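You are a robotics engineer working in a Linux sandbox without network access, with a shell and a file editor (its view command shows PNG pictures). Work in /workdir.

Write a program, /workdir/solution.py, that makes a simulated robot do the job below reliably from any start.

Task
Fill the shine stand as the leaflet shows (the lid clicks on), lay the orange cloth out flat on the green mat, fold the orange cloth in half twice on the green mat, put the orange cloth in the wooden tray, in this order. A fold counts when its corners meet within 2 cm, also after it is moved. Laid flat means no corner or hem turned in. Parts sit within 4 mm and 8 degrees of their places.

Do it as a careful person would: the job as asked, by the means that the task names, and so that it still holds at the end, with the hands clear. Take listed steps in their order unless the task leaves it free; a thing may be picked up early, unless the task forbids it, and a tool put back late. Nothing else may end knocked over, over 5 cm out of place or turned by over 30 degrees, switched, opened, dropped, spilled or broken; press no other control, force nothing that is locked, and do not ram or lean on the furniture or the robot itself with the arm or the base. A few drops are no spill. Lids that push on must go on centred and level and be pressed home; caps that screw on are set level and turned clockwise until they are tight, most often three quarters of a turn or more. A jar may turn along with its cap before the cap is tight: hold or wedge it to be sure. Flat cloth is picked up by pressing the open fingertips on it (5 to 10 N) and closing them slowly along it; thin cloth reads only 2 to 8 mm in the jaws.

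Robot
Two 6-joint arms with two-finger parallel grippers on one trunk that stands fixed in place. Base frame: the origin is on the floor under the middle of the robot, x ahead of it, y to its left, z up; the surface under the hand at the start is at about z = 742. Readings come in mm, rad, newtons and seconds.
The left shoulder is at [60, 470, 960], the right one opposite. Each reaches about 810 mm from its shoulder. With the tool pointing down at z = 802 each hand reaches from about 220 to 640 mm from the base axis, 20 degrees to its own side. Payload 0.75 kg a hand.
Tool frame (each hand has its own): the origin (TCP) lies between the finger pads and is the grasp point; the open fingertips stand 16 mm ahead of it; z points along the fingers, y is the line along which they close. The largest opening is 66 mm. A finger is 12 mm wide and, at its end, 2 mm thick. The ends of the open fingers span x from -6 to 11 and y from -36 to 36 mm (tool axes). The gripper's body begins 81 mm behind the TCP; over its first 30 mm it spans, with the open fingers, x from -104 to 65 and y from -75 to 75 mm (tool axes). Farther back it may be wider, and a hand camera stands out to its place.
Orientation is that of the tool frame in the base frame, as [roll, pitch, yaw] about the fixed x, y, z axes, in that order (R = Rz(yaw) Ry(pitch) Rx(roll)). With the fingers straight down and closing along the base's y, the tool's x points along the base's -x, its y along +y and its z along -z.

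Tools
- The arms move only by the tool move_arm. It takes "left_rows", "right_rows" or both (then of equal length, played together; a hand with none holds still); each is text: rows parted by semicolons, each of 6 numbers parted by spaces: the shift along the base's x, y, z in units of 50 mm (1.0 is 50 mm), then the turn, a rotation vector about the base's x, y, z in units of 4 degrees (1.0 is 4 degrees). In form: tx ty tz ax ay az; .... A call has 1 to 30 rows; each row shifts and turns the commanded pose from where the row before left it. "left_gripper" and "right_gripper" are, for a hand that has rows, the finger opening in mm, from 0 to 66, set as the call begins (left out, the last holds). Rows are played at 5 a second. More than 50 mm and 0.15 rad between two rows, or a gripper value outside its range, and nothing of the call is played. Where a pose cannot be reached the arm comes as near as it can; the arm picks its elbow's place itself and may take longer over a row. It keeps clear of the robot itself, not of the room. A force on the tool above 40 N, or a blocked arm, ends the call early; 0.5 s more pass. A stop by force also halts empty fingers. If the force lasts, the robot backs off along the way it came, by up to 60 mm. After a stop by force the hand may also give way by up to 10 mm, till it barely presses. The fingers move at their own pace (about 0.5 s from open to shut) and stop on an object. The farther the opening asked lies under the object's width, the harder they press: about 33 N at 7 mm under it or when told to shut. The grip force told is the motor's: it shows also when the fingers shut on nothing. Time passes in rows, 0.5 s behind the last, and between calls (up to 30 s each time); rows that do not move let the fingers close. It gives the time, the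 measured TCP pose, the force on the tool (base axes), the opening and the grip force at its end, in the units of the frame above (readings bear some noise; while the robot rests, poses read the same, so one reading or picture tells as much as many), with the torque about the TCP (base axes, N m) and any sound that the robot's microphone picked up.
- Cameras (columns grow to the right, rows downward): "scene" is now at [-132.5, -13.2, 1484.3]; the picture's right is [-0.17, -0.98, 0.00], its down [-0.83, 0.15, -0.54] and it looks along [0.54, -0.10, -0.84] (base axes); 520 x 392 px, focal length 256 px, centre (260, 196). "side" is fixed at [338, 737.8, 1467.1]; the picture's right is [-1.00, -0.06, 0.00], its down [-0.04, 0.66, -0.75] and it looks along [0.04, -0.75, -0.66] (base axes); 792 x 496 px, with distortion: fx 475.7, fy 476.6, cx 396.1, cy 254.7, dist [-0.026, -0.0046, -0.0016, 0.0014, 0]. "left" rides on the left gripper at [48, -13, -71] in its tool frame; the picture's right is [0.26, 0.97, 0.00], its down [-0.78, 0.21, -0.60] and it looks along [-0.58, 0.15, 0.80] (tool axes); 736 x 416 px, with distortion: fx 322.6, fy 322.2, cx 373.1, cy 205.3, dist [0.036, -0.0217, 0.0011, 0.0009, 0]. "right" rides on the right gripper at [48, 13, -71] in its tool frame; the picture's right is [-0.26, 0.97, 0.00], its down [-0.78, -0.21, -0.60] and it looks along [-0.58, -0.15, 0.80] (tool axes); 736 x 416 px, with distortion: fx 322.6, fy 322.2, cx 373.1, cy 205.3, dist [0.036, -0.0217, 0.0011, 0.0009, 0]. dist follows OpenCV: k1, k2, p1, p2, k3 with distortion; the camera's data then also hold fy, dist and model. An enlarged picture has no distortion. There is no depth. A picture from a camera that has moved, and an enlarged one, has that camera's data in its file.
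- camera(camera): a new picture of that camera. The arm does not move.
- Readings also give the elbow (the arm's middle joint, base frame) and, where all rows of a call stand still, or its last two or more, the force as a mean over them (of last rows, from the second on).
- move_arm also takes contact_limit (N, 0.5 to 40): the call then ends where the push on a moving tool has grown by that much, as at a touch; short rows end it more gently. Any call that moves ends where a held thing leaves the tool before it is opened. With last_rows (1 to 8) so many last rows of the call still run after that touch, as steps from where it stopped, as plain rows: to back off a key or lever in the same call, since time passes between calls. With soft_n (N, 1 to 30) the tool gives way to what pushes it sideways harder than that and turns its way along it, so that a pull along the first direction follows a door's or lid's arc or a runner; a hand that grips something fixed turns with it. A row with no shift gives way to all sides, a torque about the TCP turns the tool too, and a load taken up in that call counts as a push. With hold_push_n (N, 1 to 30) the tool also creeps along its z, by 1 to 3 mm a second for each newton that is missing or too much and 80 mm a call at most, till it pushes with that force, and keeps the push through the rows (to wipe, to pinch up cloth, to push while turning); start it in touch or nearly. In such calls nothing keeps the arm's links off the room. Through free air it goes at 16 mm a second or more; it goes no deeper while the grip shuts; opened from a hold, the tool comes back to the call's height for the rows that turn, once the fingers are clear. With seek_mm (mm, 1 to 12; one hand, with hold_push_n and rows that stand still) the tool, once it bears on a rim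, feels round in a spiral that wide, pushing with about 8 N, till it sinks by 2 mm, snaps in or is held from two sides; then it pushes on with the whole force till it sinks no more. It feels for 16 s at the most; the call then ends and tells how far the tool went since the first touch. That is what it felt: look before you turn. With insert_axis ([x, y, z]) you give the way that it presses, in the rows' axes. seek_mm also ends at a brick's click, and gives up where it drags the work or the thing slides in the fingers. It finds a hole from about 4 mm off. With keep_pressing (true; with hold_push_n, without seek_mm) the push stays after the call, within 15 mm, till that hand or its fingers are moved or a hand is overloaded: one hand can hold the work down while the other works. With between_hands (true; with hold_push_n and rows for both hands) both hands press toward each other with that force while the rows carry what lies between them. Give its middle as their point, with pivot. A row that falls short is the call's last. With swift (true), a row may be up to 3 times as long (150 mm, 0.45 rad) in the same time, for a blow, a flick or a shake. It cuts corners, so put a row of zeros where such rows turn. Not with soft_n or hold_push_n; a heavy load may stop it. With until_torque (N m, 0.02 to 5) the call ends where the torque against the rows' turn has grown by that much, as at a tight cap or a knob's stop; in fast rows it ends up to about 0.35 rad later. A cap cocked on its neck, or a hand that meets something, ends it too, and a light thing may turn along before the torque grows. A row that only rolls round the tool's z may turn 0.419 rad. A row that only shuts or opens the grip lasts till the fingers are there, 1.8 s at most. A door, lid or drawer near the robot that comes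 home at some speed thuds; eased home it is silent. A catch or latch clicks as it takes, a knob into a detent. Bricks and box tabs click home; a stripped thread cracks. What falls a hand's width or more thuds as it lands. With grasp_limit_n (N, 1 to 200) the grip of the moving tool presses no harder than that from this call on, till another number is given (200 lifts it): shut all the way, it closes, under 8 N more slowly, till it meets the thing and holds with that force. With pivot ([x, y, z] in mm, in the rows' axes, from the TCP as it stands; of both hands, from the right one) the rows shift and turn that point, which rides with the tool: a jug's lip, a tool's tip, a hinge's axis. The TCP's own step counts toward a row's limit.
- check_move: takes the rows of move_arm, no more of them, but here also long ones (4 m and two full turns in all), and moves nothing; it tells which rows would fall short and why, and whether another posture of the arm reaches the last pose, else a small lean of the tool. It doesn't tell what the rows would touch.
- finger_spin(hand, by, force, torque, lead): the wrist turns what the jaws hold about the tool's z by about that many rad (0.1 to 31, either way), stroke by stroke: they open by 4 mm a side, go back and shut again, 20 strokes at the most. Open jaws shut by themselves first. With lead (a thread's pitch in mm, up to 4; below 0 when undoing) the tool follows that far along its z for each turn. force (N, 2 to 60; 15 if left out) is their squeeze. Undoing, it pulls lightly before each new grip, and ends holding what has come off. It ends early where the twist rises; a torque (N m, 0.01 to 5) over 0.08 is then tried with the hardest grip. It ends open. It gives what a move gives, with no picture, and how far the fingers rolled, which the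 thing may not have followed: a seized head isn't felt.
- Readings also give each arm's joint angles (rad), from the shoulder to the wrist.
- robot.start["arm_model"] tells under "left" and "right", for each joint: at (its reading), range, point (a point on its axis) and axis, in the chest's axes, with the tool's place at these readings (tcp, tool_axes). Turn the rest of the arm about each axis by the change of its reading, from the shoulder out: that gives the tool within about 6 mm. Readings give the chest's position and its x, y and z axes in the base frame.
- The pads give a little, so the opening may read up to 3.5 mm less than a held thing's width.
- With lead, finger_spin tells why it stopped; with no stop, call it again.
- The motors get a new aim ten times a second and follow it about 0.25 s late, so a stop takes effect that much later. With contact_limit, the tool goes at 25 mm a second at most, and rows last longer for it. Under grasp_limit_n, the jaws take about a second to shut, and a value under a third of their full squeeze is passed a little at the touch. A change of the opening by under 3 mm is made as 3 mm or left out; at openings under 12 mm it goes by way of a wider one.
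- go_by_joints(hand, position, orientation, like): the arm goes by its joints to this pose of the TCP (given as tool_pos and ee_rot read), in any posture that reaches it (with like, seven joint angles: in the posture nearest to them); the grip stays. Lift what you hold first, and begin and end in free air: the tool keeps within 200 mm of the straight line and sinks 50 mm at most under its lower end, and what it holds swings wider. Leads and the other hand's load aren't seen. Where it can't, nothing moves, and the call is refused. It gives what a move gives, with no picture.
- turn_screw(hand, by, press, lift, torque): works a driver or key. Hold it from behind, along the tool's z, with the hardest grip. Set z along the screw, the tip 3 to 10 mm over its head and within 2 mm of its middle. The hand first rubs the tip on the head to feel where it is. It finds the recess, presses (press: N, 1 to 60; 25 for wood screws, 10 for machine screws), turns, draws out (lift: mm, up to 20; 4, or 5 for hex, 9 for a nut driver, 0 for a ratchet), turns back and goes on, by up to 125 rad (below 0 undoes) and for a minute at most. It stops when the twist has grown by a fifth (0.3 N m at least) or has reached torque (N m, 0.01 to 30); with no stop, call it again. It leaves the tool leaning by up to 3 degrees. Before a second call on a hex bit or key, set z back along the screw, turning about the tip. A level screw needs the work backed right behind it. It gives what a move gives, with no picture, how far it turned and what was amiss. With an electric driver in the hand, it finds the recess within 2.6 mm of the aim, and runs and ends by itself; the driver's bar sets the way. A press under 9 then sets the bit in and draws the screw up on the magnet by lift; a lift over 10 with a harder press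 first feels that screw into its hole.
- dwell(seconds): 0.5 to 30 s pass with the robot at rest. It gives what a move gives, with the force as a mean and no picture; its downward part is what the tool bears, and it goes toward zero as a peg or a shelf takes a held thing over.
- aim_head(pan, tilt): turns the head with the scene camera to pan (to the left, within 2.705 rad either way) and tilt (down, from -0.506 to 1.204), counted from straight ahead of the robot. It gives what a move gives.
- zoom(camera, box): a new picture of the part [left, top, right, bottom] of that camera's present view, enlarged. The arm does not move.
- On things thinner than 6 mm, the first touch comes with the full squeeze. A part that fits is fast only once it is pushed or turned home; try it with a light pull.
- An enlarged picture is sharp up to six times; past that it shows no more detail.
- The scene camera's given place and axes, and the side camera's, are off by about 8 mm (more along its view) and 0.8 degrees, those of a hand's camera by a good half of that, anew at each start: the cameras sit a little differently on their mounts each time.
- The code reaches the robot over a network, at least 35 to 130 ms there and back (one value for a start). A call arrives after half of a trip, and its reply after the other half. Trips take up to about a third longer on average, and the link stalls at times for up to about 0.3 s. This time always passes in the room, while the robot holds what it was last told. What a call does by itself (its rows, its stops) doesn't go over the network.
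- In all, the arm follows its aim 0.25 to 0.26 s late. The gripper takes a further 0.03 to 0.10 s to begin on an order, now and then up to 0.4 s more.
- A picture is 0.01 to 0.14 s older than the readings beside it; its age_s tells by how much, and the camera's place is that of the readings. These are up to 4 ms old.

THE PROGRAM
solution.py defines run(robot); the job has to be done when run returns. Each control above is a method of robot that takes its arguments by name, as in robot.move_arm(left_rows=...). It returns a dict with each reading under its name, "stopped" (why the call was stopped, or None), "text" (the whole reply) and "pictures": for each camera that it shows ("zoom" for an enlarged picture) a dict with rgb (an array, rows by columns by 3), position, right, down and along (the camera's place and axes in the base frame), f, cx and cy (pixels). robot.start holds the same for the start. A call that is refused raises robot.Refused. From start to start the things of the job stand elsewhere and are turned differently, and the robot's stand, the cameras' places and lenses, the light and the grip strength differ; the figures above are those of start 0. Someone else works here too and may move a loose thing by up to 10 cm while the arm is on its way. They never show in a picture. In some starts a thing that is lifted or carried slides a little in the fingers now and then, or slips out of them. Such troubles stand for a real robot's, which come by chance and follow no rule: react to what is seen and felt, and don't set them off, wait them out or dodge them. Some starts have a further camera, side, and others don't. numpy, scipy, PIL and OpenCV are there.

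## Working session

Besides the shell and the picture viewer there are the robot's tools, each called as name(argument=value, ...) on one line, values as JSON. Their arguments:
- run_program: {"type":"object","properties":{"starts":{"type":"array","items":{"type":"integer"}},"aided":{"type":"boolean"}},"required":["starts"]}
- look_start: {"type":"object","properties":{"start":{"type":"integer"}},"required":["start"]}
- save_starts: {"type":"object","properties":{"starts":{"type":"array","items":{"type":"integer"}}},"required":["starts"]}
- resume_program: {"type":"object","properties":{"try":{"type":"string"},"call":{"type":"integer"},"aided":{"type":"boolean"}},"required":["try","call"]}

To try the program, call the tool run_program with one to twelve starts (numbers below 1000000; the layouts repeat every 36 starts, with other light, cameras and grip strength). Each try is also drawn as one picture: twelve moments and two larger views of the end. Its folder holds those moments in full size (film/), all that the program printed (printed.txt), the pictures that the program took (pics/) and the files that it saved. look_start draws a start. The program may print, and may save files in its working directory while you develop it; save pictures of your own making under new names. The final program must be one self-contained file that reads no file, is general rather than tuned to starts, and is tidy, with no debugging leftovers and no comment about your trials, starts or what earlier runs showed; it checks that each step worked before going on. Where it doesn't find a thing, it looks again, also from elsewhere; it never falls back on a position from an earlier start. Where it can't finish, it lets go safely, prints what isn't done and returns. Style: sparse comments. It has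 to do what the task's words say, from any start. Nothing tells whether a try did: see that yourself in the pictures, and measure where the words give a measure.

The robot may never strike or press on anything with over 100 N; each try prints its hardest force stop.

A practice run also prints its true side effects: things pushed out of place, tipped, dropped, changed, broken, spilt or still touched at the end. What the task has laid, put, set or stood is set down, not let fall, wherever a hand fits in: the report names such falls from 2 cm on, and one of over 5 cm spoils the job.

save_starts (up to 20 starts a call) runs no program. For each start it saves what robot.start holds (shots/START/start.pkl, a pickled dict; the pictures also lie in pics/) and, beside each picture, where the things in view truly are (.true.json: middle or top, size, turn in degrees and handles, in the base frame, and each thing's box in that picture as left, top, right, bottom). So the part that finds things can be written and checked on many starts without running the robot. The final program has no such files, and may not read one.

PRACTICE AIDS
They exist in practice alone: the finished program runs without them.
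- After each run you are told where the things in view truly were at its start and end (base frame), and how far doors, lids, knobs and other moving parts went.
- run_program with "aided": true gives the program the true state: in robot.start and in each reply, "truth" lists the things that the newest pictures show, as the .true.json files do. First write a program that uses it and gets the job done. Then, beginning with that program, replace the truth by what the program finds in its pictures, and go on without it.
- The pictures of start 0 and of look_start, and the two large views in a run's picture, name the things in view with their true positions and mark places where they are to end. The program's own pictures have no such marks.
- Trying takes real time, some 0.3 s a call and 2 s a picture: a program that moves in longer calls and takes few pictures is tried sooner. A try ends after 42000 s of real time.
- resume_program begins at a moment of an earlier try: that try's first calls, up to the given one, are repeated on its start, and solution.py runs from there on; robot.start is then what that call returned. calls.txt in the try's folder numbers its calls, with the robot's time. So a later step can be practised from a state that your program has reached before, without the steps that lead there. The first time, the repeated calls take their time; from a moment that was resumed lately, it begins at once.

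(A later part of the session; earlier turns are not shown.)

```bash
cd /workdir; cat src/fill.py
```

```text
from devlib import *
from calib import *
from things import *
from clear import *

# ---------------------------------------------------------------- filling the stand

POCKET_FLOOR, HOLDER_TOP, HOLDER_DEPTH, LID_SEAT = 8.0, 28.0, 24.0, 21.0
PAD = np.array([2.5, 0.0, 10.0])
GRIP_TILTS = [0, 8, -8, 16, -16, 22, -22, 28, -28, 34, -34, 40, -40, 48, 56]  # degrees off the part's axis
FALLEN_TILTS = [-48, -56, 64, -64, 72, -72, 80, -80, 88]
BRUSH_ROLLS = [15, 22, 29]  # degrees about its length from which the brush drops onto its bristles
DETOURS = sorted(((lift, aside) for lift in range(0, 160, 8) for aside in (0, 50, -50, 100, -100)),
                 key=lambda way: way[0] + abs(way[1]) / 4)
ROBOT_BASE = Solid(Pose([-120, 0, 0]), (300, 700), 0, 870)
TABLE = Solid(Pose([0, 0, 0]), (2000, 2000), 0, TABLE_Z - 4)
DOUBT = []  # DEV


def by_faces(grip):
    """Whether the fingers close on a part's top and bottom."""
    return abs(grip.R[2, 1]) > 0.5


class Part:
    """A loose part: where the fingertips take it, and its seat and the rim round that on the stand.

    leans are the degrees from upright at which it may be set down on the table to drop onto a face."""

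    def __init__(self, kind, width, tip_z, spot, seat_z, rim_z, leans, foot=TABLE_Z):
        self.kind, self.width, self.tip_z, self.foot = kind, width, tip_z, foot
        self.seat, self.depth, self.leans = at_height(spot, seat_z), rim_z - seat_z, leans
        self.rise, self.middle = kind.height - tip_z + 14, kind.height / 2 * UP
        self.pose = self.doubted = self.stood = self.seen_in = None
        self.pieces = kind.pieces  # those that it is known by where it is now
        self.turns = np.radians(np.arange(-180, 180, 180 if kind.period else 15))
        half = kind.half + kind.radius
        self.points = (block(np.r_[-half, 0], np.r_[half, kind.height], 10) if kind.period
                       else lathe((kind.radius, 0), (kind.radius, kind.height))[::3])

    @property
    def tilt(self):
        return np.arccos(np.clip(self.pose.R[2, 2], -1, 1))

    @property
    def fallen(self):
        return self.tilt > 0.3

    @property
    def solid(self):
        if self.fallen:
            top = self.pose.apply(self.points)[:, 2].max()
            return post(self.pose.apply(self.middle), norm(self.points - self.middle).max(), top)
        return Solid(self.pose, self.kind.half, self.kind.radius, self.pose.p[2] + self.kind.height)

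    def shell(self, pose):
        return pose.apply(self.middle + (self.points - self.middle) * 1.2)

    def hand(self, room):
        return hand_points(min(66, self.width + room))

    def attitudes(self, axis):
        """The ways in which it may have come to lie, if it looks longest along axis."""
        if self.kind.period:
            return [rot_z(heading(axis)) @ rot([roll, 0, 0]) for roll in (0, 0.6, -0.6, 1.5, -1.5, np.pi)]
        if self.kind.height > self.width:
            return [np.eye(3)] + [rot_z(heading(way)) @ rot_y(np.pi / 2) for way in (axis, -axis)]
        return [rot(tilt * way) for tilt, count in ((0, 1), (0.6, 6), (1.5, 10), (np.pi, 1))
                for way in circle(np.zeros(3), 1, count)[0]]

    def resting(self, axes):
        """Its pose with those axes, its middle over the origin and its lowest point level with that."""
        return Pose(at_height(-axes @ self.middle, -(self.points @ axes[2]).min()), axes)

    def grip(self, yaw, tilt, shift):
        """The tool's pose in the part's frame."""
        axes = rot_z(yaw) @ rot_y(-tilt) @ TOOL_DOWN
        height = self.tip_z + 6 * np.cos(tilt) + 6 * abs(np.sin(tilt))
        return Pose(height * UP + shift * towards(yaw) - axes @ PAD, axes)

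    def stray_grips(self):
        """All grips from above as it lies; a brush on its side is taken by its back and its bristles."""
        low = self.pose.apply(self.points)[:, 2].min()
        waists = [Pose((self.tip_z + 6) * UP)] + [Pose(self.middle, rot([np.pi / 2, 0, 0]))] * bool(self.kind.period)
        for waist, yaw, tilt in product(waists, self.turns, np.radians(np.arange(-180, 180, 6))):
            tool = self.pose @ waist @ Pose([0, 0, 0], rot_z(yaw) @ rot_y(tilt) @ TOOL_DOWN) @ Pose(-PAD)
            if tool.R[2, 2] < -0.55 and abs(tool.R[2, 1]) < 0.5:
                sunk = low + 2 + 6 * abs(tool.R[2, 0]) - tool.apply(FINGERTIP)[2]
                yield self.pose.inverse() @ tool.shifted(max(sunk, 0) * UP)


class Filling:
    def __init__(self, rig, mat):
        self.rig, self.mat, self.arm = rig, mat, rig.left
        self.tin = Part(TIN, 52, 13, TIN_POCKET, POCKET_FLOOR, STAND_TOP, [0, 15, 30, 42, 90, 180])
        self.lid = Part(LID, 54, 2, TIN_POCKET, POCKET_FLOOR + LID_SEAT, POCKET_FLOOR + TIN.height,
                        [0, 30, 45, 55, 65, 71, 180])
        self.brush = Part(BRUSH, 34, 15, SLOT, POCKET_FLOOR, STAND_TOP, [0, 25, 45, 55, 65, 180])
        self.bottle = Part(BOTTLE, 31, 28, BOTTLE_POCKET, POCKET_FLOOR, STAND_TOP, [0, 90])
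        self.dauber = Part(DAUBER, 24, 82, BUSH, POCKET_FLOOR, BUSH_TOP, [85], TABLE_Z + HOLDER_TOP - HOLDER_DEPTH)
        self.parts = [self.tin, self.lid, self.brush, self.bottle, self.dauber]
        self.middle = mat.apply([-40, 340, 0])
        self.stand, self.fixed = None, [ROBOT_BASE]

    def solids(self, but=None):
        return self.fixed + [part.solid for part in self.parts if part is not but and part.pose]

    def close_views(self, point):
        views = [look_from_hand(self.rig, self.arm, point, turn) for turn in (-0.9, 0.4)]
        self.rig.park(self.arm)
        return views

    def head_view(self, point, radius):
        view = self.rig.head_view(point, radius)
        hide_arm(view, self.arm)
        return view

    def outlooks(self):
        """Views of the stand's surroundings, each with the half sides of what to search in it."""
        yield self.head_view(self.middle + 20 * UP, 330), (260, 280)
        yield self.head_view(self.middle + 20 * UP, 450), (330, 400)
        for shift in ((-90, -70, 0), (-90, 80, 0), (70, 80, 0), (70, -70, 0)):
            view = look_from_hand(self.rig, self.arm, self.middle + shift, distance=260)
            self.rig.park(self.arm)
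            yield view, (330, 400)

    def locate(self, part, view, half):
        """Finds a loose part on the table or on top of the stand."""
        pose, support = part.kind.search(view, self.middle, half, part.foot)
        if pose:
            top = view.project(pose.p + part.kind.height * UP)
            raised = view.on_level(top, TABLE_Z + STAND_TOP + part.kind.height)
            if box_distance(self.stand.local(raised), STAND.half, 0) < 0:
                pose, support = part.kind.search(view, raised, (90, 90), TABLE_Z + STAND_TOP)
        log('   ', part.kind.name, round(support, 2), end='')  # DEV
        if support > part.kind.enough:
            part.pose, part.stood, part.seen_in, part.pieces = pose, pose, view, part.kind.pieces
        return support > part.kind.enough

    def locate_leaning(self, overview):
        """Finds the dauber by its head where it leans in its holder or in the bush, perhaps stuck halfway."""
        part, head = self.dauber, DAUBER.pieces[:1]
        for foot, depth in (part.stood, HOLDER_DEPTH), (self.goal(part), part.depth):
            views = self.close_views(foot.p + DAUBER.height * UP) + [overview]
            starts = [(depth, np.zeros(3))] + [(depth / 2, lean) for lean in circle(np.zeros(3), 0.15, 6)[0]]
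            pose, support = max((fit_pose(views, head, foot @ Pose(depth * UP, rot(lean)) @ Pose(-sunk * UP),
                                          [0, 0, 5, 0.1, 0.1, 0], (14, 9, 6, 3, 1.5), Pose(sunk * UP))
                                 for sunk, lean in starts), key=lambda fit: fit[1])
            log('  leaning', depth, round(support, 2), foot.twist_to(pose) * S6, ptruth(self.rig, self.mat, part.kind, pose))  # DEV
            keep('leaning', views, foot, pose)  # DEV
            if support > 0.6:
                part.pose, part.pieces = pose, head
                return True
        return False

    def locate_ajar(self, overview):
        """Finds the lid where it lies on the tin, perhaps cocked or off its middle."""
        part, seat = self.lid, self.goal(self.lid)
        views = self.close_views(seat.p + LID.height * UP) + [overview]
        starts = [3 * UP] + list(circle(part.depth * UP, 9, 6)[0])
        pose, support = max((fit_pose(views, LID.pieces, seat.shifted(shift), [4, 4, 3, 0.1, 0.1, 0],
                                      (9, 6, 3, 1.5, 0.8), Pose(part.middle)) for shift in starts),
                            key=lambda fit: fit[1])
        log('  ajar', round(support, 2), seat.twist_to(pose) * S6, ptruth(self.rig, self.mat, part.kind, pose))  # DEV
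        keep('ajar', views, seat, pose)  # DEV
        if support > 0.6:
            part.pose, part.pieces = pose, LID.pieces
        return support > 0.6

    def changes(self, part, overview, others):
        """Where the picture has changed since the part was seen standing."""
        after = covered(overview, others)
        # The dauber's shaft is as pale as the table.
        if part is self.dauber:
            hide(after, part.shell(part.stood))
        else:
            after.hidden |= bare(overview)
        return changed_spots(part.seen_in, after, level_grid(self.middle, (330, 400), TABLE_Z + 15))

    def locate_fallen(self, part, overview, found):
        """Finds a part however it lies, where it was found or else where the picture has changed."""
        body, middle = part.kind.body, part.middle
        others = [other.shell(other.pose) for other in self.parts if other.pose and other is not part]
        spots = part.pose.apply(part.points) if found else self.changes(part, overview, others)
        if len(spots) < 100 and not found:
            return False
        centre = spots.mean(0)
        axis = np.linalg.svd(spots - centre, full_matrices=False)[2][0]
        along = (spots - centre) @ axis
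        pixel = overview.project(centre + axis * (along.min() + along.max()) / 2)
        views = [covered(view, others) for view in self.close_views(centre) + [overview]]
        fits = []
        for axes, floor in product(part.attitudes(axis), TABLE_Z + np.array([0, 9, 18, 28])):
            start = Pose(overview.on_level(pixel, floor + part.resting(axes).apply(middle)[2]), axes) @ Pose(-middle)
            pose, support = fit_pose(views, body, start, [5, 5, 5, 0.15, 0.15, 0.15 * bool(part.kind.period)],
                                     (14, 9, 6, 3, 1.5), Pose(middle))
            fits.append(((support - 0.4) * sum(len(silhouette(view, pose, body)[0]) for view in views), support, pose))
        _, support, pose = max(fits, key=lambda fit: fit[0])
        self.fits = fits  # DEV
        log('  fallen', len(spots), round(support, 2), pose.apply(middle), pose.R[:, 2], ptruth(self.rig, self.mat, part.kind, pose))  # DEV
        keep('fallen', views, part.seen_in, pose)  # DEV
        if support > 0.56:
            part.pose, part.pieces = pose, body
            if part.tilt < 0.1:
                part.pose = Pose(pose.apply(middle) - middle, rot_z(pose.yaw))
        return support > 0.56

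    def survey(self, first, doubtful=False):
        """Looks for the parts from first on, and closely at that one if it is missing or in doubt."""
        for count, (view, half) in enumerate(self.outlooks()):
            found = [self.locate(part, view, half) for part in self.parts[self.parts.index(first):]][0]
            log()  # DEV
            if count == 0 and first.stood and (doubtful or not found):
                found |= ((first is self.dauber and self.locate_leaning(view))
                          or (first is self.lid and self.locate_ajar(view)) or self.locate_fallen(first, view, found))
            if found:
                return
            keep('lost', view)  # DEV
        raise Trouble("the %s was not found" % first.kind.name)

    def find_stand(self):
        for view, half in self.outlooks():
            self.stand, support = STAND.search(view, self.middle, half)
            if support > STAND.enough:
                break
        else:
            raise Trouble("the shine stand was not found")
        plate = find_plate(view, self.middle, (300, 400))
        self.survey(self.dauber)
        pose, support = STAND.refine(self.close_views(self.stand.p + STAND_TOP * UP), self.stand)
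        log('stand', round(support, 2), self.mat.local(self.stand.p), self.mat.local(pose.p), round((pose.yaw - self.mat.yaw) * 57, 2))  # DEV
        if support > STAND.enough:
            self.stand = pose
        self.fixed += [Solid(self.stand, STAND.half, 0, TABLE_Z + STAND_TOP),
                       post(self.stand.apply(at_height(BUSH, 0)), 12, TABLE_Z + BUSH_TOP),
                       Solid(Pose(self.dauber.pose.p, self.mat.R), (20, 20), 0, TABLE_Z + HOLDER_TOP + 2)]
        if plate:
            self.fixed += [Solid(*plate, 1, TABLE_Z + 9), Solid(plate[0], plate[1] - 15, 0, TABLE_Z + 28)]

    def goal(self, part):
        if part is self.lid:
            return Pose(self.tin.pose.p + LID_SEAT * UP)
        return self.stand @ Pose(part.seat, rot_z(np.pi / 2))

    def plan(self, part):
        """A grip and the part's pose in its seat, or None; a slot that is too far otherwise is entered leaning."""
        goal = self.goal(part)
        for lean in (0, 0.2, 0.28) if part is self.brush else (0,):
            planned = self.roomiest(part, Pose(goal.p + 14 * lean * UP, rot_y(-lean) @ goal.R))
            if planned:
                log('lean', lean)  # DEV
                return planned

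    def merit(self, tool, points, solids, least=-np.inf):
        """How much room the hand has at that pose, less the strain on the arm."""
        arm = self.arm
        if not (arm.can_take(tool) and arm.can_take(tool.shifted(45 * UP))):
            return -np.inf
        q, room = arm.joints_for(tool), min(clearance(tool, solids, points), 12)
        return room - 0.5 * q[5] ** 2 - 2 * q[3] ** 2 - 25 * max(0, q[1] - 0.85) if room > least else -np.inf

    def roomiest(self, part, goal):
        """The grip and the turn of the goal that leave the hand most room; None if there are none."""
        solids, turns = self.solids(part) + [TABLE] * int(part.fallen), part.turns
        wide, narrow = part.hand(14), part.hand(8)
        best, least = (-np.inf,), -2 if part.fallen else -np.inf
        for shift in (0, 12, -12) if part.kind.period else (0,):
            for tilt in np.radians(GRIP_TILTS + FALLEN_TILTS * int(part.fallen)):
                grips = [part.grip(turn, tilt, shift) for turn in turns]
                taking = np.array([self.merit(part.pose @ grip, wide, solids, least) for grip in grips])
                setting = np.array([self.merit(goal @ grip, narrow, solids[:1] + solids[2:], least) for grip in grips])
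                score = (min(taking.max(), setting.max()) + 0.2 * (taking.max() + setting.max())
                         - 8 * abs(tilt) - 0.05 * abs(shift))
                if score > best[0]:
                    best = score, grips[taking.argmax()], turns[setting.argmax()] - turns[taking.argmax()]
                    chosen = np.round([score, taking.max(), setting.max(), shift, tilt * 57.3])  # DEV
        if len(best) == 1:
            return None
        log('plan', part.kind.name, chosen)  # DEV
        return best[1], goal.turned(best[2])

    def free_spots(self, solids):
        grid = level_grid(self.mat.apply([-55, 365, 0]), (145, 115), TABLE_Z)[::5, ::5]
        room = np.min([solid.distance(grid.reshape(-1, 3)) for solid in solids], 0).reshape(grid.shape[:2])
        return grid[(room == ndimage.maximum_filter(room, 5)) & (room > 35)]

    def plan_righting(self, part):
        """A grip, and a pose on a free spot of the table from which the part drops nearer to upright."""
        solids, wide, narrow, options = self.solids(part), part.hand(14), part.hand(10), {}
        for grip in part.stray_grips() if part.fallen else ():
            taking = self.merit(part.pose @ grip, wide, solids, -2)
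            if taking == -np.inf or clearance(part.pose @ grip, [TABLE], wide) < 4:
                continue
            axis, leans = (towards(0), BRUSH_ROLLS) if by_faces(grip) else (grip.R[:, 1], part.leans)
            for lean in np.radians(np.r_[leans, np.negative(leans)]):
                rest = part.resting(rot(lean * axis))
                gap = max(2, 1 - (rest @ grip).apply(narrow)[:, 2].min())
                score, alike = taking - 18 * abs(lean) - 0.6 * gap, (abs(lean), *np.round((rest @ grip).R[2], 1))
                if gap < 29 and score > options.get(alike, [-np.inf])[0]:
                    options[alike] = score, grip, rest.shifted(gap * UP)
        places = [Pose(spot, rot_z(yaw)) for spot in self.free_spots(solids) for yaw in np.arange(16) * np.pi / 8]
        best = (-np.inf,)
        for score, grip, rest in sorted(options.values(), key=lambda option: -option[0])[:40]:
            for goal in (place @ rest for place in places if score + 27 > best[0]):
                room = clearance(goal, solids, part.points)
                setting = self.merit(goal @ grip, narrow, solids, 0) + min(room, 60) / 4
                setting -= norm(self.arm.joints_for(goal @ grip) - self.arm.joints_for(part.pose @ grip))
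                if room > 4 and score + setting > best[0]:
                    best = score + setting, grip, goal
                    chosen = np.round([score, setting, goal.p[0], goal.p[1], np.degrees(np.arccos(goal.R[2, 2])), goal.apply(part.points)[:, 2].min() - TABLE_Z]), np.round((part.pose @ grip).R[2], 2) * 10, np.round((goal @ grip).R[2], 2) * 10  # DEV
        if len(best) == 1:
            raise Trouble("the %s is out of reach" % part.kind.name)
        log('righting', part.kind.name, len(options), len(places) // 16, *chosen)  # DEV
        return best[1:]

    def turned_clear(self, part, goal, grip):
        """The goal, turned where a changed grip would leave the hand too little room at it."""
        beside = [solid for solid in self.solids(part) if not solid.covers(goal.p)]
        hand, turns = part.hand(8), sorted(part.turns, key=abs)
        merits = [min(self.merit(goal.turned(turn) @ grip, hand, beside), 3) - 3 * abs(turn) for turn in turns]
        if np.argmax(merits): log('  TURNED', turns[np.argmax(merits)], merits[0], max(merits))  # DEV
        return goal.turned(turns[np.argmax(merits)])

    def travel(self, goal, points, solids, **options):
        """Goes to goal by a low way on which points, in the tool's frame, pass over or beside everything."""
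        arm = self.arm
        for lift, aside in (way for way in DETOURS if self.holding and "grip" not in options or not way[1]):
            height = max(arm.aim.p[2], goal.p[2]) + lift
            way = [arm.eased(Pose(at_height(pose.p, height), pose.R), 10) for pose in (arm.aim, goal)]
            if aside:
                halfway = arm.line(*way, 40)[19]
                way.insert(1, halfway.shifted(aside * np.cross(unit(way[1].p - way[0].p), UP)))
            if (not aside or arm.can_take(way[1])) and all(
                    clearance(pose, solids, points) > 9 for ends in zip(way, way[1:]) for pose in arm.line(*ends, 24)):
                break
        if self.holding and "grip" not in options: log('  way', lift, aside)  # DEV
        return self.rig.move({arm: way + [goal]}, step=30, rest=3, **options)

    def withdraw(self, rise):
        arm = self.arm
        top = at_height(arm.aim.p, max(arm.aim.p[2] + rise + 10, TABLE_Z + 160))
        way = [arm.eased(arm.aim.shifted(rise * UP), 6), arm.easy_tool(top, arm.aim.yaw), arm.home]
        if not self.rig.move({arm: way}, free=False):
            self.rig.move({arm: [arm.easy_tool(top, arm.aim.yaw), arm.home]})

    @property
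    def holding(self):
        return self.arm.opening > 5

    def take(self, part, grip):
        """Grips the part; returns where the tool has come to be on it, or None."""
        rig, arm = self.rig, self.arm
        expected, opening = part.pose, min(66, part.width + 14)
        if not self.travel((expected @ grip).shifted(part.rise * UP), hand_points(66), self.solids(), grip=66):
            return None
        view = hand_view(rig, arm)
        turn = 0.03 if part.kind.period else 0
        pose, support = fit_pose([view], part.pieces, expected, [1, 1, 1, 0, 0, turn])
        log('  near', round(support, 2), pose.p - expected.p, ptruth(rig, self.mat, part.kind, pose))  # DEV
        keep(part.kind.name + ' near', view, pose)  # DEV
        if support > 0.45 and norm(expected.twist_to(pose) * [1, 1, 1, 0, 0, 60]) < 5:
            part.pose = pose
        else:
            # It has been moved, unless it is found in the same place again.
            again = part.doubted is not None and norm(part.doubted - expected.p) < 3
            part.doubted = expected.p
            if not again:
                return None
        tool = part.pose @ grip
        rig.move({arm: [tool.shifted((part.rise - 8) * UP)]}, grip=opening)
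        rig.settle({arm: tool.shifted((part.rise - 9) * UP)}, 1.5, 2)
        if rig.move({arm: [tool]}, step=8, rest=1) and arm.pose.p[2] < tool.p[2] + 4:
            rig.move({arm: [tool]}, grip=0, grasp_limit_n=25, free=False)
            st(rig, '  shut', arm)  # DEV
            if abs(arm.opening - (part.kind.height if by_faces(grip) else part.width)) < 5:
                grip = part.pose.inverse() @ arm.pose
                return grip.shifted(-grip.R[:, 1] * ((grip.p - by_faces(grip) * part.middle) @ grip.R[:, 1]))
            rig.move({arm: [tool]}, grip=opening, free=False)
        return None

    def set_aside(self, part, grip, goal):
        rig, arm = self.rig, self.arm
        points = np.r_[hand_points(part.width), grip.local(part.points)]
        rig.move({arm: [arm.aim.shifted(20 * UP)]}, step=8, free=False)
        for tool in (pose @ grip for pose in (goal, goal, part.pose) if self.holding):
            if self.travel(tool.shifted(16 * UP), points, self.solids(part) + [TABLE]):
                rig.settle({arm: tool.shifted(12 * UP)}, 1.5, 2)
                rig.move({arm: [tool]}, step=4, rest=1, free=False)
                break
        st(rig, '  aside', arm); peek(rig, goal.p, 110)  # DEV
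        rig.move({arm: [arm.aim]}, grip=min(66, part.width + 10), rest=2, free=False)
        rig.move({arm: [arm.aim.shifted(-30 * arm.aim.R[:, 2])]}, step=8, free=False)

    def in_hand(self, part, grip):
        """Where the tool is on the held part, as the hand and the head see it."""
        arm = self.arm
        if arm.opening < part.width - 5:
            # It has slid down and hangs by its narrow top.
            grip = grip.shifted((part.kind.height - 8 - grip.apply(PAD)[2]) * UP)
        held = arm.pose @ grip.inverse()
        views = [hand_view(self.rig, arm), self.head_view(held.apply(part.middle), 140)]
        pieces = part.kind.body if part is self.dauber else part.pieces
        spread = [3, 0.5, 2, 0 if part is self.brush else 0.005, 0.06, 0.005]
        pose, support = max((fit_pose(views, pieces, held, spread, reaches, grip @ Pose(PAD))
                             for reaches in ((3, 1.5, 0.8), (6, 3, 1.5, 0.8), (14, 9, 6, 3, 1.5, 0.8))),
                            key=lambda fit: fit[1])
        slip = arm.pose.inverse() @ pose @ grip; log('  in hand', round(support, 2), slip.apply(PAD) - PAD, np.degrees(rotvec(slip.R)), ptruth(self.rig, self.mat, part.kind, pose))  # DEV
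        keep(part.kind.name + ' held', views, arm.pose, grip, slip)  # DEV
        return pose.inverse() @ arm.pose if support > 0.3 else grip

    def insert(self, tool, depth):
        """Lowers the held part by depth past a rim, stirring where it catches."""
        rig, arm = self.rig, self.arm
        tool = tool.shifted(-0.8 * towards(arm.outward(tool.p)))
        rig.move({arm: [tool.shifted((depth + 4) * UP)]}, step=5, rest=1)
        rig.settle({arm: tool.shifted((depth + 3) * UP)}, 1.0, 2)
        height, radii = depth, [3.5, 2.5, 2.5, 1.5]
        ways = np.r_[circle(np.zeros(3), 1, 12)[0], np.zeros((1, 3))]
        for _ in range(10):
            level = height - 4.5 if height > max(depth - 7, 4.5) else min(height - 7, -1.5)
            rig.move({arm: [tool.shifted(level * UP)]}, step=2.5, rest=1, free=False)
            before, height = height, arm.pose.p[2] - tool.p[2]
            caught = height > min(before - 1, depth - 2.5)
            st(rig, '  down %.1f' % height, arm)  # DEV
            if height < (3.5 if caught else 2.5) or (caught and not radii) or not self.holding:
                break
            if caught:
                radius = radii.pop()
                rig.play({arm: [arm.straining(tool.shifted(height * UP + radius * way), 2.5 * way - 4.5 * UP)
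                                for way in ways]}, free=False)
                height = arm.pose.p[2] - tool.p[2]
                st(rig, '  stir', arm)  # DEV
                arm.aim_anew()
        return height < 3.5 and self.holding

    def carry(self, part, grip, goal, depth):
        """Brings the held part into a seat of that depth; returns the last grip and whether it sank home."""
        rig, arm = self.rig, self.arm
        rig.move({arm: [arm.aim.shifted((36 if part is self.dauber else 12) * UP)]}, step=8, free=False)
        for _ in range(5):
            points = np.r_[hand_points(part.width), grip.local(part.points)]
            if self.holding:
                goal = self.turned_clear(part, goal, grip)
                self.travel((goal @ grip).shifted((depth + 12) * UP), points, self.solids(part))
            if not self.holding:
                break
            planned, grip = grip, self.in_hand(part, grip)
            if norm(planned.twist_to(grip)[3:]) < 0.1 and self.insert(goal @ grip, depth):
                return grip, True
            peek(rig, goal.p + 25 * UP, 90)  # DEV
        return grip, False

    def press_lid(self, snaps):
        """Presses on the lid with the shut fingertips until it clicks."""
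        rig, arm = self.rig, self.arm
        top = self.lid.pose.p + LID.height * UP
        tool = arm.easy_tool(top, arm.outward(top))
        tool = tool.shifted(-tool.R @ FINGERTIP)
        rig.move({arm: [tool.shifted(12 * UP)]}, grip=0, rest=3)
        rig.move({arm: [tool.shifted(1.5 * UP)]}, step=3, free=False)
        for force in (8, 16, 23, 29, 34, 38):
            if not rig.move({arm: [arm.aim]}, rows=3, rest=1, push=-force * UP) or rig.snaps > snaps:
                break
        st(rig, '  pressed %d' % force, arm)  # DEV
        rig.move({arm: [tool.shifted(3 * UP), tool.shifted(25 * UP)]}, rows=3, free=False)
        rig.move({arm: [arm.aim]}, grip=66, rest=2, free=False)

    def sits(self, part, goal, views):
        """Whether the pictures show the part in its seat."""
        if part is self.dauber:
            pose, support = fit_pose(views, DAUBER.pieces[:1], goal, [0, 0, 1.5, 0.05, 0.05, 0], (9, 5, 3, 1.5))
        else:
            turns = [0, 0.02, 0.02] if part is self.brush else [0.02, 0.02, 0]
            pose, support = fit_pose(views, part.kind.pieces, goal, [1.5, 1.5, 1.5] + turns)
        middle = part.middle
        log('  placed', round(support, 2), pose.apply(middle) - goal.apply(middle), goal.twist_to(pose)[3:] * 57, ptruth(self.rig, self.mat, part.kind, goal))  # DEV
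        keep(part.kind.name + ' placed', views, pose)  # DEV
        part.pose = Pose(at_height(pose.apply(middle), goal.p[2]), goal.R)
        return (support > 0.3 and norm(pose.apply(middle) - goal.apply(middle)) < 5
                and norm(goal.twist_to(pose)[3:]) < 0.07)

    def checked(self, part, view):
        """Whether the part is in its seat; in doubt it is looked at from two more sides."""
        goal = self.goal(part)
        overview = self.head_view(goal.p + 30 * UP, 140)
        if self.sits(part, goal, [view, overview]):
            if DOUBT: log('  DOUBT', self.sits(part, goal, self.close_views(goal.p + part.kind.height * UP) + [overview]))  # DEV
            return True
        return self.sits(part, goal, self.close_views(goal.p + part.kind.height * UP) + [overview])

    def put(self, part, again):
        """One attempt to set the part in its seat, or else to right it; tells whether it sits there now."""
        rig, arm = self.rig, self.arm
        self.survey(part, again)
        planned = self.plan(part)
        grip, goal = planned or self.plan_righting(part)
        grip, snaps = self.take(part, grip), rig.snaps
        if grip and not planned:
            self.set_aside(part, grip, goal)
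        if not (grip and planned):
            self.withdraw(part.rise + 20 * part.fallen)
            return False
        grip, home = self.carry(part, grip, goal, part.depth)
        if self.holding and not home:
            back = part.stood if part.fallen else part.pose
            self.carry(part, grip, back, HOLDER_DEPTH if part is self.dauber else 3)
        if self.holding:
            rig.move({arm: [arm.pose]}, rows=2, push=-2 * UP)
            rig.move({arm: [arm.aim]}, grip=min(66, part.width + 10), free=False)
        rig.move({arm: [arm.eased(arm.aim.shifted(part.rise * UP), 6)]}, step=12, rest=3, free=False)
        if home and part is self.lid:
            part.pose = goal
            self.press_lid(snaps)
            home = rig.snaps > snaps
        view = hand_view(rig, arm)
        self.withdraw(20)
        return home and self.checked(part, view)

    def fill(self):
        self.find_stand()
        for part in self.parts:
            if not any(self.put(part, attempt > 0) for attempt in range(8)):
                raise Trouble("the %s could not be set in its place" % part.kind.name)
        log('ALL FILLED'); snap(self.rig, 'stand', self.stand.p + 30 * UP, 200); checkpoint(self.rig, self.mat, 'filled')  # DEV
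```

```bash
cd /workdir; cat > solution.py <<'E'
def run(robot):
    print(robot.start.get('stopped')); print(robot.start['text'][:1200])
E
sed -n 440,543p src/core.py
```

```text
            swing = unit(swing) * np.arccos(np.clip(-pose.R[2, 2], -1, 1))
            out = self.outward(pose.p)
            return np.r_[pose.p, swing, out + wrap(Pose(pose.p, rot(-swing) @ pose.R).yaw - out)]

        a, b = split(start), split(goal)
        if abs(wrap(b[6] - a[6])) < 1:
            b[6] = a[6] + wrap(b[6] - a[6])
        count = max(count, int(np.ceil(norm((b - a)[3:]) / 0.125)))
        return [Pose(v[:3], rot(v[3:6]) @ rot_z(v[6]) @ TOOL_DOWN) for v in np.linspace(a, b, count + 1)[1:]]


class Rig:
    """The robot, in a frame in which the mat lies level."""

    def __init__(self, robot):
        self.robot = robot
        self.left, self.right = self.arms = [Arm(side, robot.start) for side in ("left", "right")]
        self.head, self.obstacles = None, []
        self.reply = robot.start
        self.snaps = 0

    def take(self, reply):
        self.reply = reply
        self.snaps += any(line.startswith("heard") and ("snap" in line or "click" in line)
                          for line in reply["text"].splitlines())
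        for arm in self.arms:
            arm.read(reply)
        return reply

    def play(self, paths, grip=None, push=None, free=True, **options):
        """Plays equally long lists of poses; each hand's push (N) goes over to push on the way."""
        count = len(next(iter(paths.values())))
        pushes = {arm: np.linspace(arm.push, np.zeros(3) if push is None else push, count + 1)[1:] for arm in paths}
        for first in range(0, count, 30):
            call = dict(options)
            for arm, poses in paths.items():
                rows = map(arm.row, poses[first:first + 30], pushes[arm][first:first + 30])
                call[arm.side + "_rows"] = ";".join(rows)
                if grip is not None:
                    call[arm.side + "_gripper"] = float(grip[arm] if isinstance(grip, dict) else grip)
            reply = self.take(self.robot.move_arm(**call))
            if reply["stopped"] or "out of reach" in reply["text"]:
                for arm in paths:
                    self.jump(arm, arm.pose.shifted(2 * UP), arm.cocked)
                return False
        if free and push is None:
            for arm in paths:
                arm.learn()
        return True

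    def move(self, routes, step=40.0, rows=1, rest=0, **options):
        """Moves each hand through its list of poses in straight lines, step mm a row."""
        paths = {arm: [arm.aim] for arm in routes}
        for goals in zip(*routes.values()):
            legs = [(arm, paths[arm][-1], goal) for arm, goal in zip(routes, goals)]
            count = max(len(arm.line(a, b, max(rows, int(np.ceil(norm(b.p - a.p) / step))))) for arm, a, b in legs)
            for arm, a, b in legs:
                paths[arm] += arm.line(a, b, count)
        return self.play({arm: path[1:] + path[-1:] * rest for arm, path in paths.items()}, **options)

    def settle(self, goals, tolerance=1.0, tries=4):
        """Corrects the hands in free air until they are at their goals."""
        for _ in range(tries):
            off = [arm for arm, goal in goals.items()
                   if norm(arm.pose.twist_to(goal) * [1, 1, 0.5, 50, 50, 20]) > tolerance]
            if not off:
                break
            for arm in off:
                arm.aim_anew()
            self.move({arm: [goals[arm]] for arm in off}, step=10, rest=1)

    def jump(self, arm, pose, cocked=False):
        """An absolute move, after which the commanded pose is known."""
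        arm.cocked = cocked
        q = arm.joints_for(pose) + arm.lead.mean(0)
        command = arm.forward(q)
        try:
            done = not self.take(self.robot.go_by_joints(
                hand=arm.side, position=command.p.tolist(), like=np.insert(q, 2, 0).tolist(),
                orientation=Rotation.from_matrix(command.R).as_euler("xyz").tolist()))["stopped"]
        except self.robot.Refused:
            done = False
            arm.read(self.reply)
        arm.restart(command if done else arm.reading)
        return done

    def jump_near(self, arm, pose, cocked=False):
        shifts = [0, 0, 0], [0, -30, 40], [30, -60, 80], [-40, 0, 100]
        return any(self.jump(arm, pose.shifted(shift), cocked) for shift in shifts)

    def park(self, *arms):
        for arm in arms or self.arms:
            if arm.cocked or abs(arm.joints[3] + arm.joints[5]) > 2.8:
                self.jump_near(arm, arm.home)
        self.move({arm: [arm.home] for arm in arms or self.arms})

    def head_view(self, point, radius):
        """An enlarged picture from the head that reaches radius mm to each side of point."""
        size = self.head.size
        half = np.minimum(radius * self.head.scale(point) * size / size[0], size / 2)
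        centre = np.clip(self.head.project(point), half, size - half)
        box = [float(v) for v in np.r_[centre - half, centre + half]]
        picture = self.robot.zoom(camera="scene", box=box)["pictures"]["zoom"]
        return View(picture, self.head.gains).placed(self.head.pose)
```

resume_program(try="143_start996", call=99)

```text
start 996: the program ran to its end; ended at 144 s after 0 calls; force stops 0; side effects: sh lid is still touched; picture: runs/144_start996/film.png
truly, at the start (base frame, mm): small wax tin middle [307.0, 170.0, 754.0], turned -86.0 degrees; white lotion bottle middle [352.0, 363.0, 775.0], turned 68.0 degrees; red shine brush middle [387.0, 196.0, 755.0], turned -93.0 degrees; dauber middle [405.0, 330.0, 797.0], turned -90.0 degrees; blue tin lid middle [304.0, 281.0, 745.0], turned -82.0 degrees; orange cloth middle [524.0, -139.0, 753.0], its own corners [[600.0, -29.0, 743.0], [681.0, -165.0, 743.0], [489.0, -285.0, 743.0], [337.0, -70.0, 743.0]], 53% lying open; green mat top [495.0, -100.0, 742.0], turned -90.0 degrees; wooden tray top [465.0, -450.0, 745.0], turned -90.0 degrees; steel shank middle [355.0, 450.0, 762.0], turned 0.0 degrees; cork filler middle [460.0, 450.0, 762.0], turned 0.0 degrees; pale heel lift middle [355.0, 541.0, 763.0], turned -90.0 degrees; dark heel lift middle [460.0, 541.0, 763.0], turned -90.0 degrees; wooden tray middle [465.0, -450.0, 753.0], turned -90.0 degrees
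truly, at the end (base frame, mm): small wax tin middle [496.0, 275.0, 762.0], turned -55.0 degrees; white lotion bottle middle [352.0, 363.0, 775.0], turned 68.0 degrees; red shine brush middle [387.0, 196.0, 755.0], turned -93.0 degrees; dauber middle [405.0, 330.0, 797.0], turned -90.0 degrees; blue tin lid middle [494.0, 276.0, 778.0], turned -55.0 degrees; orange cloth middle [524.0, -139.0, 753.0], its own corners [[600.0, -29.0, 743.0], [681.0, -165.0, 743.0], [489.0, -285.0, 743.0], [337.0, -70.0, 743.0]], 53% lying open; green mat top [495.0, -100.0, 742.0], turned -90.0 degrees; wooden tray top [465.0, -450.0, 745.0], turned -90.0 degrees; cork filler middle [460.0, 450.0, 762.0], turned 0.0 degrees; steel shank middle [355.0, 450.0, 762.0], turned 0.0 degrees; dark heel lift middle [460.0, 541.0, 763.0], turned -90.0 degrees; steel toe plate middle [566.0, 538.0, 761.0], turned -90.0 degrees; pale heel lift middle [355.0, 541.0, 763.0], turned -90.0 degrees; wooden tray middle [465.0, -450.0, 753.0], turned -90.0 degrees; pale heel lift middle [460.0, 636.0, 763.0], turned -90.0 degrees; ribbed top piece middle [565.0, 636.0, 763.0], turned -90.0 degrees
None
t: 144.1
left_tool_pos: [498.5, 278.3, 800.0]
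left_ee_rot: [-3.134, -0.007, 2.686]
left_force: [3.2, -1.1, 37.8]
left_wrist_torque: [0.04, -0.01, 0.06]
left_opening: 0.0
left_grasp_force: 0.1
left_joint angles: [0.41, 0.648, 0.0, 1.501, 0.009, 1.002, -0.052]
left_elbow: [270.2, 378.9, 1163.1]
right_tool_pos: [283.4, -485.6, 1033.1]
right_ee_rot: [-3.112, 0.002, 3.091]
right_force: [0.1, 0.1, 1.0]
right_wrist_torque: [0.03, 0.01, 0.01]
right_opening: 66.0
right_grasp_force: 0.1
right_joint angles: [-0.044, -0.445, 0.0, 2.094, -0.03, 1.491, 0.009]
right_elbow: [-14.9, -466.9, 1255.8]
left joints allow a turn about the tool's z of: [2.967, -2.967]
chest position: [-0.8, -0.2, 959.8]
chest axes: [[1.0, 0.0, 0.0007], [0.0, 1.0, 0.0003], [-0.0007, -0.0003, 1.0]]
head pan, tilt: [-0.061, 0.88]
```

```bash
cd /workdir; cp dev/solution_138.py solution.py
cat src/devlib.py; ls runs/142_start977; cat runs/142_start977/log.txt | cut -c1-220 | head -70
```

```text
import os,pickle,time,sys
from core import *
np.set_printoptions(precision=1,suppress=True,linewidth=190)
class Proxy:
    "records every call, for offline work"
    def __init__(s,robot): s._r=robot; s.start=robot.start; s.Refused=robot.Refused; s.calls=[]; s.truth={t['name']:t for t in robot.start.get('truth',[])}
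    def __getattr__(s,n):
        f=getattr(s._r,n)
        def g(**k):
            try: r=f(**k)
            except s.Refused as e: log('REFUSED',len(s.calls),n,e); raise
            s.calls.append((n,k,r))
            if r.get('pictures'): s.truth.update({t['name']:t for t in r.get('truth',[])})
            if r['stopped']: log('STOPPED',len(s.calls),r['stopped'])
            if not r.get('pictures'):
                for l in r['text'].split('\n'):
                    if not l.startswith(('t:','left_','right_','left joints','right joints','chest','head pan','stops so far')) and l.strip() and l!=r['stopped']: log('TEXT',len(s.calls),l[:200])
            return r
        return g
_f=None
def log(*a,**k):
    global _f
    if _f is None: _f=open('log.txt','w')
    print(*a,file=_f,flush=True,**k)
def save_state(rig,name,**extra):
    r=rig.robot; rig.robot=None
    pickle.dump((rig,extra),open(name+'.pkl','wb')); rig.robot=r; log('state',name,'at call',len(r.calls))
def load_state(robot,path):
    rig,extra=pickle.load(open(path,'rb')); rig.robot=robot; rig.snaps=0; return rig,extra
def cloth_truth(rig,mat,tag=''):
    v=rig.head_view(mat.p-[25,0,0],310); t=rig.robot.truth['orange cloth']; c=np.array(t['own_corners'])
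    log(tag,len(rig.robot.calls),'cloth',(c-at_height(mat.p,0)).astype(int).tolist(),t['lies_open'],t['top_z'],'sides',norm(c-np.roll(c,-1,0)))
    return c
def peek(rig,p,r=150):
    if 'side' not in SIDE: return
    v=SIDE['side']; c=v.project(p); h=r*v.scale(p)*np.array([1,.63])
    rig.robot.zoom(camera='side',box=[float(x) for x in np.r_[c-h,c+h]])
SIDE={}
def side_init(rig):
    try: SIDE['side']=View(rig.robot.camera(camera='side')['pictures']['side'])
    except Exception as e: log('no side',e)
S6=[1,1,1,57,57,57]
def st(rig,tag,*arms):
    log(tag,len(rig.robot.calls),*['%s %.1f %.1f %.1f F%d %d %d o%.1f'%(a.side[0],*a.aim.twist_to(a.pose)[:3],*a.force.round(),a.opening) for a in arms or rig.arms])
def begin(robot):
    from calib import find_mat,calibrate_hands
    robot=Proxy(robot); rig=Rig(robot); path='/workdir/cache/%d.pkl'%start_no()
    if os.path.exists(path):
        old,ex=pickle.load(open(path,'rb')); mat,tm=ex['mat'],ex['true_mat']; rig.head=old.head
        for a,b in zip(rig.arms,old.arms): a.calibration=b.calibration; a.lead=b.lead
        for arm in rig.arms: rig.jump(arm,arm.home)
        rig.take(robot.aim_head(pan=-0.06,tilt=0.88)); rig.take(robot.dwell(seconds=.5))
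        from calib import fit_grid
        rig.head=rig.head.placed(fit_grid(rig.head_view(mat.p-[25,0,0],310),mat,(8,4,2))[0].pose)
    else:
        for arm in rig.arms: rig.jump(arm,arm.home)
        mat=find_mat(rig); tm=np.array(robot.truth['green mat']['top'])
        calibrate_hands(rig,mat); rig.park(); save_state(rig,'cal',mat=mat,true_mat=tm)
    from calib import recentre
    mat=recentre(rig,mat); side_init(rig); TM.append(tm)
    return rig,mat
TM=[]
def resume(robot,path):
    rig,ex=load_state(Proxy(robot),'/workdir/runs/'+path+'.pkl'); TM.append(ex['true_mat']); side_init(rig); return rig,ex['mat']
def checkpoint(rig,mat,name): save_state(rig,name,mat=mat,true_mat=TM[0])
def start_no(): return int(os.getcwd().split('start')[-1].split('_')[0])
def ctruth(rig,tag=''):
    t=rig.robot.truth.get('orange cloth')
    if not t or not TM: return
    c=np.array(t['own_corners'])-TM[0]
    log(tag,len(rig.robot.calls),'TRUE',c.astype(int).tolist(),t['lies_open'],t['top_z'],'sides',norm(c-np.roll(c,-1,0)))
    return c
NAMES={'wax tin':'small wax tin','tin lid':'blue tin lid','bottle':'white lotion bottle','dauber':'dauber','brush':'red shine brush'}
def ptruth(rig,mat,kind,pose):
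    t=rig.robot.truth.get(NAMES[kind.name])
    if not t or not TM: return ''
    return 'TRUE %.1f %.1f %.1f t%d'%(*(mat.apply(np.array(t['centre'])-TM[0])-pose.apply([0,0,kind.height/2])),t['tilt'])
KEPT=[]
def keep(name,*a):
    KEPT.append(name); pickle.dump(a,open('k%02d %s.pkl'%(len(KEPT),name),'wb'))

_play=Rig.play
def _checked(self,paths,**k):
    from clear import hand_points,Solid
    from scipy.spatial import cKDTree
    P=hand_points(40); B=Solid(Pose([-120,0,0]),(300,700),0,870); n=len(next(iter(paths.values()))); gap=body=stand=999
    for i in list(range(0,n,2))+[n-1]:
        a,b=[(paths[x][i] if x in paths else x.aim).apply(P) for x in self.arms]
        gap=min(gap,cKDTree(a).query(b[::2],distance_upper_bound=60)[0].min()); body=min(body,B.distance(a).min(),B.distance(b).min())
        if VS or self.obstacles: stand=min(stand,*[S.distance(np.r_[a,b]).min() for S in VS or self.obstacles])
    for a,ps in paths.items():
        q4=min(abs(a.joints_for(p)[4]) for p in ps); sp=max(norm(p.p-p.R[:,2]*HAND-a.shoulder-a.calibration[12:]) for p in ps)
        if q4<.2 or sp>598: log('TEXT sing',len(self.robot.calls),a.side,'q4 %.2f span %.0f'%(q4,sp),[(f.function,f.lineno) for f in __import__('inspect').stack() if f.function not in('go','carry','move','_checked','settle')][:2])
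    if gap<1 or body<0 or stand<20: log('TEXT close',len(self.robot.calls),'gap %.0f body %.0f stand %.0f'%(gap,body,stand))
    return _play(self,paths,**k)
Rig.play=_checked
def spread(c,n):
    if c is None: return ''
    d=c[:,None]-c[None]
    if n==1: d=np.array([c[3]-c[0],c[2]-c[1]])
    return 'xy %.0f 3d %.0f'%(norm(d[...,:2]).max(),norm(d).max())+(' %s'%d.astype(int).tolist() if n==1 else '')
def snap(rig,name,point,radius):
    v=rig.head_view(point,radius); cv2.imwrite('v_%s.png'%name,v.rgb[...,::-1]); return v
def sidesnap(rig,name,p,r):
    if 'side' not in SIDE: return
    v=SIDE['side']; c=v.project(p); h=r*v.scale(p)*np.array([1,.63])
    cv2.imwrite('v_%s.png'%name,rig.robot.zoom(camera='side',box=[float(x) for x in np.r_[c-h,c+h]])['pictures']['zoom']['rgb'][...,::-1])

def true_corners(f): return f.mat.apply(np.array(f.rig.robot.truth['orange cloth']['own_corners'])-TM[0])
def I(v): return str(np.round(v).astype(int).tolist()).replace(' ','')
def note(f,name,shape,F,pts=()):
    cv2.imwrite('v_%s.png'%name,shape.view.rgb[...,::-1]); c=true_corners(f); keep(name,shape.view,f.mat,F,c)
    log('NOTE',name,'FL,FR,NR,NL',I(F.local(c)),'seen',I(F.local(pts)[:,:2]) if len(pts) else '')

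VS=[]
def virtual_stand(mat):
    from things import BOTTLE_POCKET,BUSH,TIN_POCKET,SLOT
    from clear import Solid,post
    S=mat@Pose([25.5,325,0])
    VS[:]=[Solid(S,(65,90),0,758),post(S.apply([*BOTTLE_POCKET,0]),16,818),post(S.apply([*BUSH,0]),13,854),post(S.apply([*TIN_POCKET,0]),27,782),Solid(S@Pose([*SLOT,0]),(17,55),0,780)]
def again(f,step,s):
    from cloth import Mishap
    for k in range(3):
        try: return step(s)
        except Mishap as e:
            log('TROUBLE',step.__name__,e)
            if 'pinch' not in str(e) and 'moved' not in str(e): raise
            f.rig.move({a:[a.aim.shifted(-UP*15*(a.opening<15))] for a in f.rig.arms},step=10)
            f.rig.move({a:[a.aim.shifted(UP*110)] for a in f.rig.arms},grip=40,step=15); f.rig.park(); s=f.see()
    raise Trouble('gave up')

def away(rig):
    "fewer things in view at the end"
    rig.robot.aim_head(pan=-2.6,tilt=-.4)
    if min(a.opening for a in rig.arms)>15: rig.move({a:[a.tool(a.shoulder+[420,0,330],0,1.5)] for a in rig.arms})
Arm.cocked=False; Rig.obstacles=[]

def report(f,step,s):
    name=dict(spread='flat0',flatten='flat',fold_once='fold1',fold_again='fold2',stow='tray').get(step,step); c=true_corners(f)
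    note(f,name,s,f.place if name=='fold2' else f.mat)
    if 'flat' in name: log('RESULT flat',f.rig.robot.truth['orange cloth']['lies_open'],I(norm(c-np.roll(c,-1,0))))
    if name=='fold1': log('RESULT f1',spread(c,1))
    if name=='fold2': log('RESULT f2',spread(c,2),I(f.place.local(c)))
    if name=='pat': log('RESULT pat',spread(c,2))
    if name=='face': log('RESULT face',spread(c,2))
    if name=='tray': log('RESULT stow',spread(c,2),I(f.mat.local(c)))
    else: checkpoint(f.rig,f.mat,name)
Arm.gains=None; View.gains=(1,1,1)
calls.txt
film
film.png
flat.pkl
flat0.pkl
fold1.pkl
k01 flat0.pkl
k02 flat.pkl
k03 lay1.pkl
k04 fold1.pkl
k05 end.pkl
log.txt
pics
printed.txt
solution.py
v_end.png
v_flat.png
v_flat0.png
v_fold1.png
v_lay1.png
left 7 7 [0.11, 0.3, 0.24, 0.31, 0.27, 0.31, 0.19] [-1.1, -0.3, -1.0, 1.5, 0.6, 0.6, 0.9, 1.1, -0.0, 1.1, 0.7, 1.7, -1.7, 1.5, -0.4] 64 0.19
right 7 7 [0.26, 0.15, 0.19, 0.13, 0.14, 0.1, 0.1] [0.5, 0.4, -0.7, -0.6, 0.2, -0.2, 0.1, -0.9, -0.5, -1.5, 0.3, -0.6, -1.6, 1.4, -0.4] 64 0.25
still 1463 4
shut 38 l 2.8 5.1 -1.4 F-2 5 9 o2.3 r -1.4 0.6 -0.7 F-1 1 11 o2.3
lift 39 l 1.1 1.1 -2.7 F1 -1 -4 o2.3 r 1.7 1.5 2.6 F0 0 -3 o2.3
far 385.1521481322548
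TEXT sing 39 left q4 0.26 span 600 [('spread', 232), ('attempt', 170)]
NOTE flat0 FL,FR,NR,NL [[144,193,2],[177,-96,1],[-166,-152,1],[-203,139,1]] seen 
RESULT flat 0.99 [291,348,293,351]
state flat0 at call 48
still 1892 0
is_flat [297,351,290,353] [2,3,2,2] [94,92,94,79] 0 1.009
NOTE flat FL,FR,NR,NL [[144,193,2],[177,-96,1],[-170,-154,1],[-205,140,1]] seen 
RESULT flat 1.0 [291,352,296,353]
state flat at call 60
is_flat [297,351,290,353] [2,3,2,2] [94,92,94,79] 0 1.009
still 1863 0
shut 67 l 1.3 1.9 -0.8 F-2 5 10 o2.3 r 1.0 -1.1 -0.7 F2 1 11 o2.3
lift 68 l 1.7 -0.4 1.7 F3 -5 -3 o2.3 r 1.9 -0.7 1.2 F-1 0 -3 o2.3
NOTE lay1 FL,FR,NR,NL [[-58,163,1],[-55,-128,1],[181,-144,146],[183,143,144]] seen [[-58,163],[-55,-127]]
gaps 1 [[-10,3],[3,-12]]
is_folded [305,176,302,176] 0
NOTE fold1 FL,FR,NR,NL [[-206,206,1],[-191,-89,1],[-188,-97,1],[-198,199,3]] seen 
RESULT f1 xy 11 3d 11 [[8, -6, 2], [3, -7, 0]]
state fold1 at call 79
REDO 0
still 1257 0
shut 88 l -0.3 0.3 -1.1 F2 -3 10 o2.3 r -0.5 -1.1 -1.1 F-1 0 11 o3.8
lift 89 l -1.1 0.6 1.2 F0 0 -3 o2.3 r 1.5 0.1 0.8 F0 0 -2 o3.8
SAY spread both layers came up
still 981 0
shut 102 l 2.4 0.2 -1.4 F2 -2 10 o8.3 r -0.1 0.4 -1.2 F0 -1 11 o4.9
lift 103 l -0.5 1.0 -0.4 F0 0 -3 o8.3 r 2.5 3.1 1.8 F0 -1 -3 o3.8
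SAY spread both layers came up
still 496 0
shut 118 l 5.1 2.4 -1.5 F2 -1 10 o7.7 r 1.1 -1.0 -1.2 F-1 0 11 o7.0
lift 119 l 3.9 0.1 -0.1 F0 -2 -4 o4.7 r 3.7 2.7 1.4 F0 1 -3 o4.7
SAY spread both layers came up
still 436 0
shut 132 l -1.3 0.2 -1.9 F0 0 4 o2.0 r -5.3 0.3 -1.5 F-3 0 13 o6.8
lift 133 l -2.1 0.8 -0.3 F0 1 -3 o2.0 r 1.8 2.2 2.6 F0 0 -4 o4.1
TROUBLE both layers came up
NOTE end FL,FR,NR,NL [[-273,179,-14],[-211,-98,41],[-225,-94,41],[-227,199,46]] seen 
```

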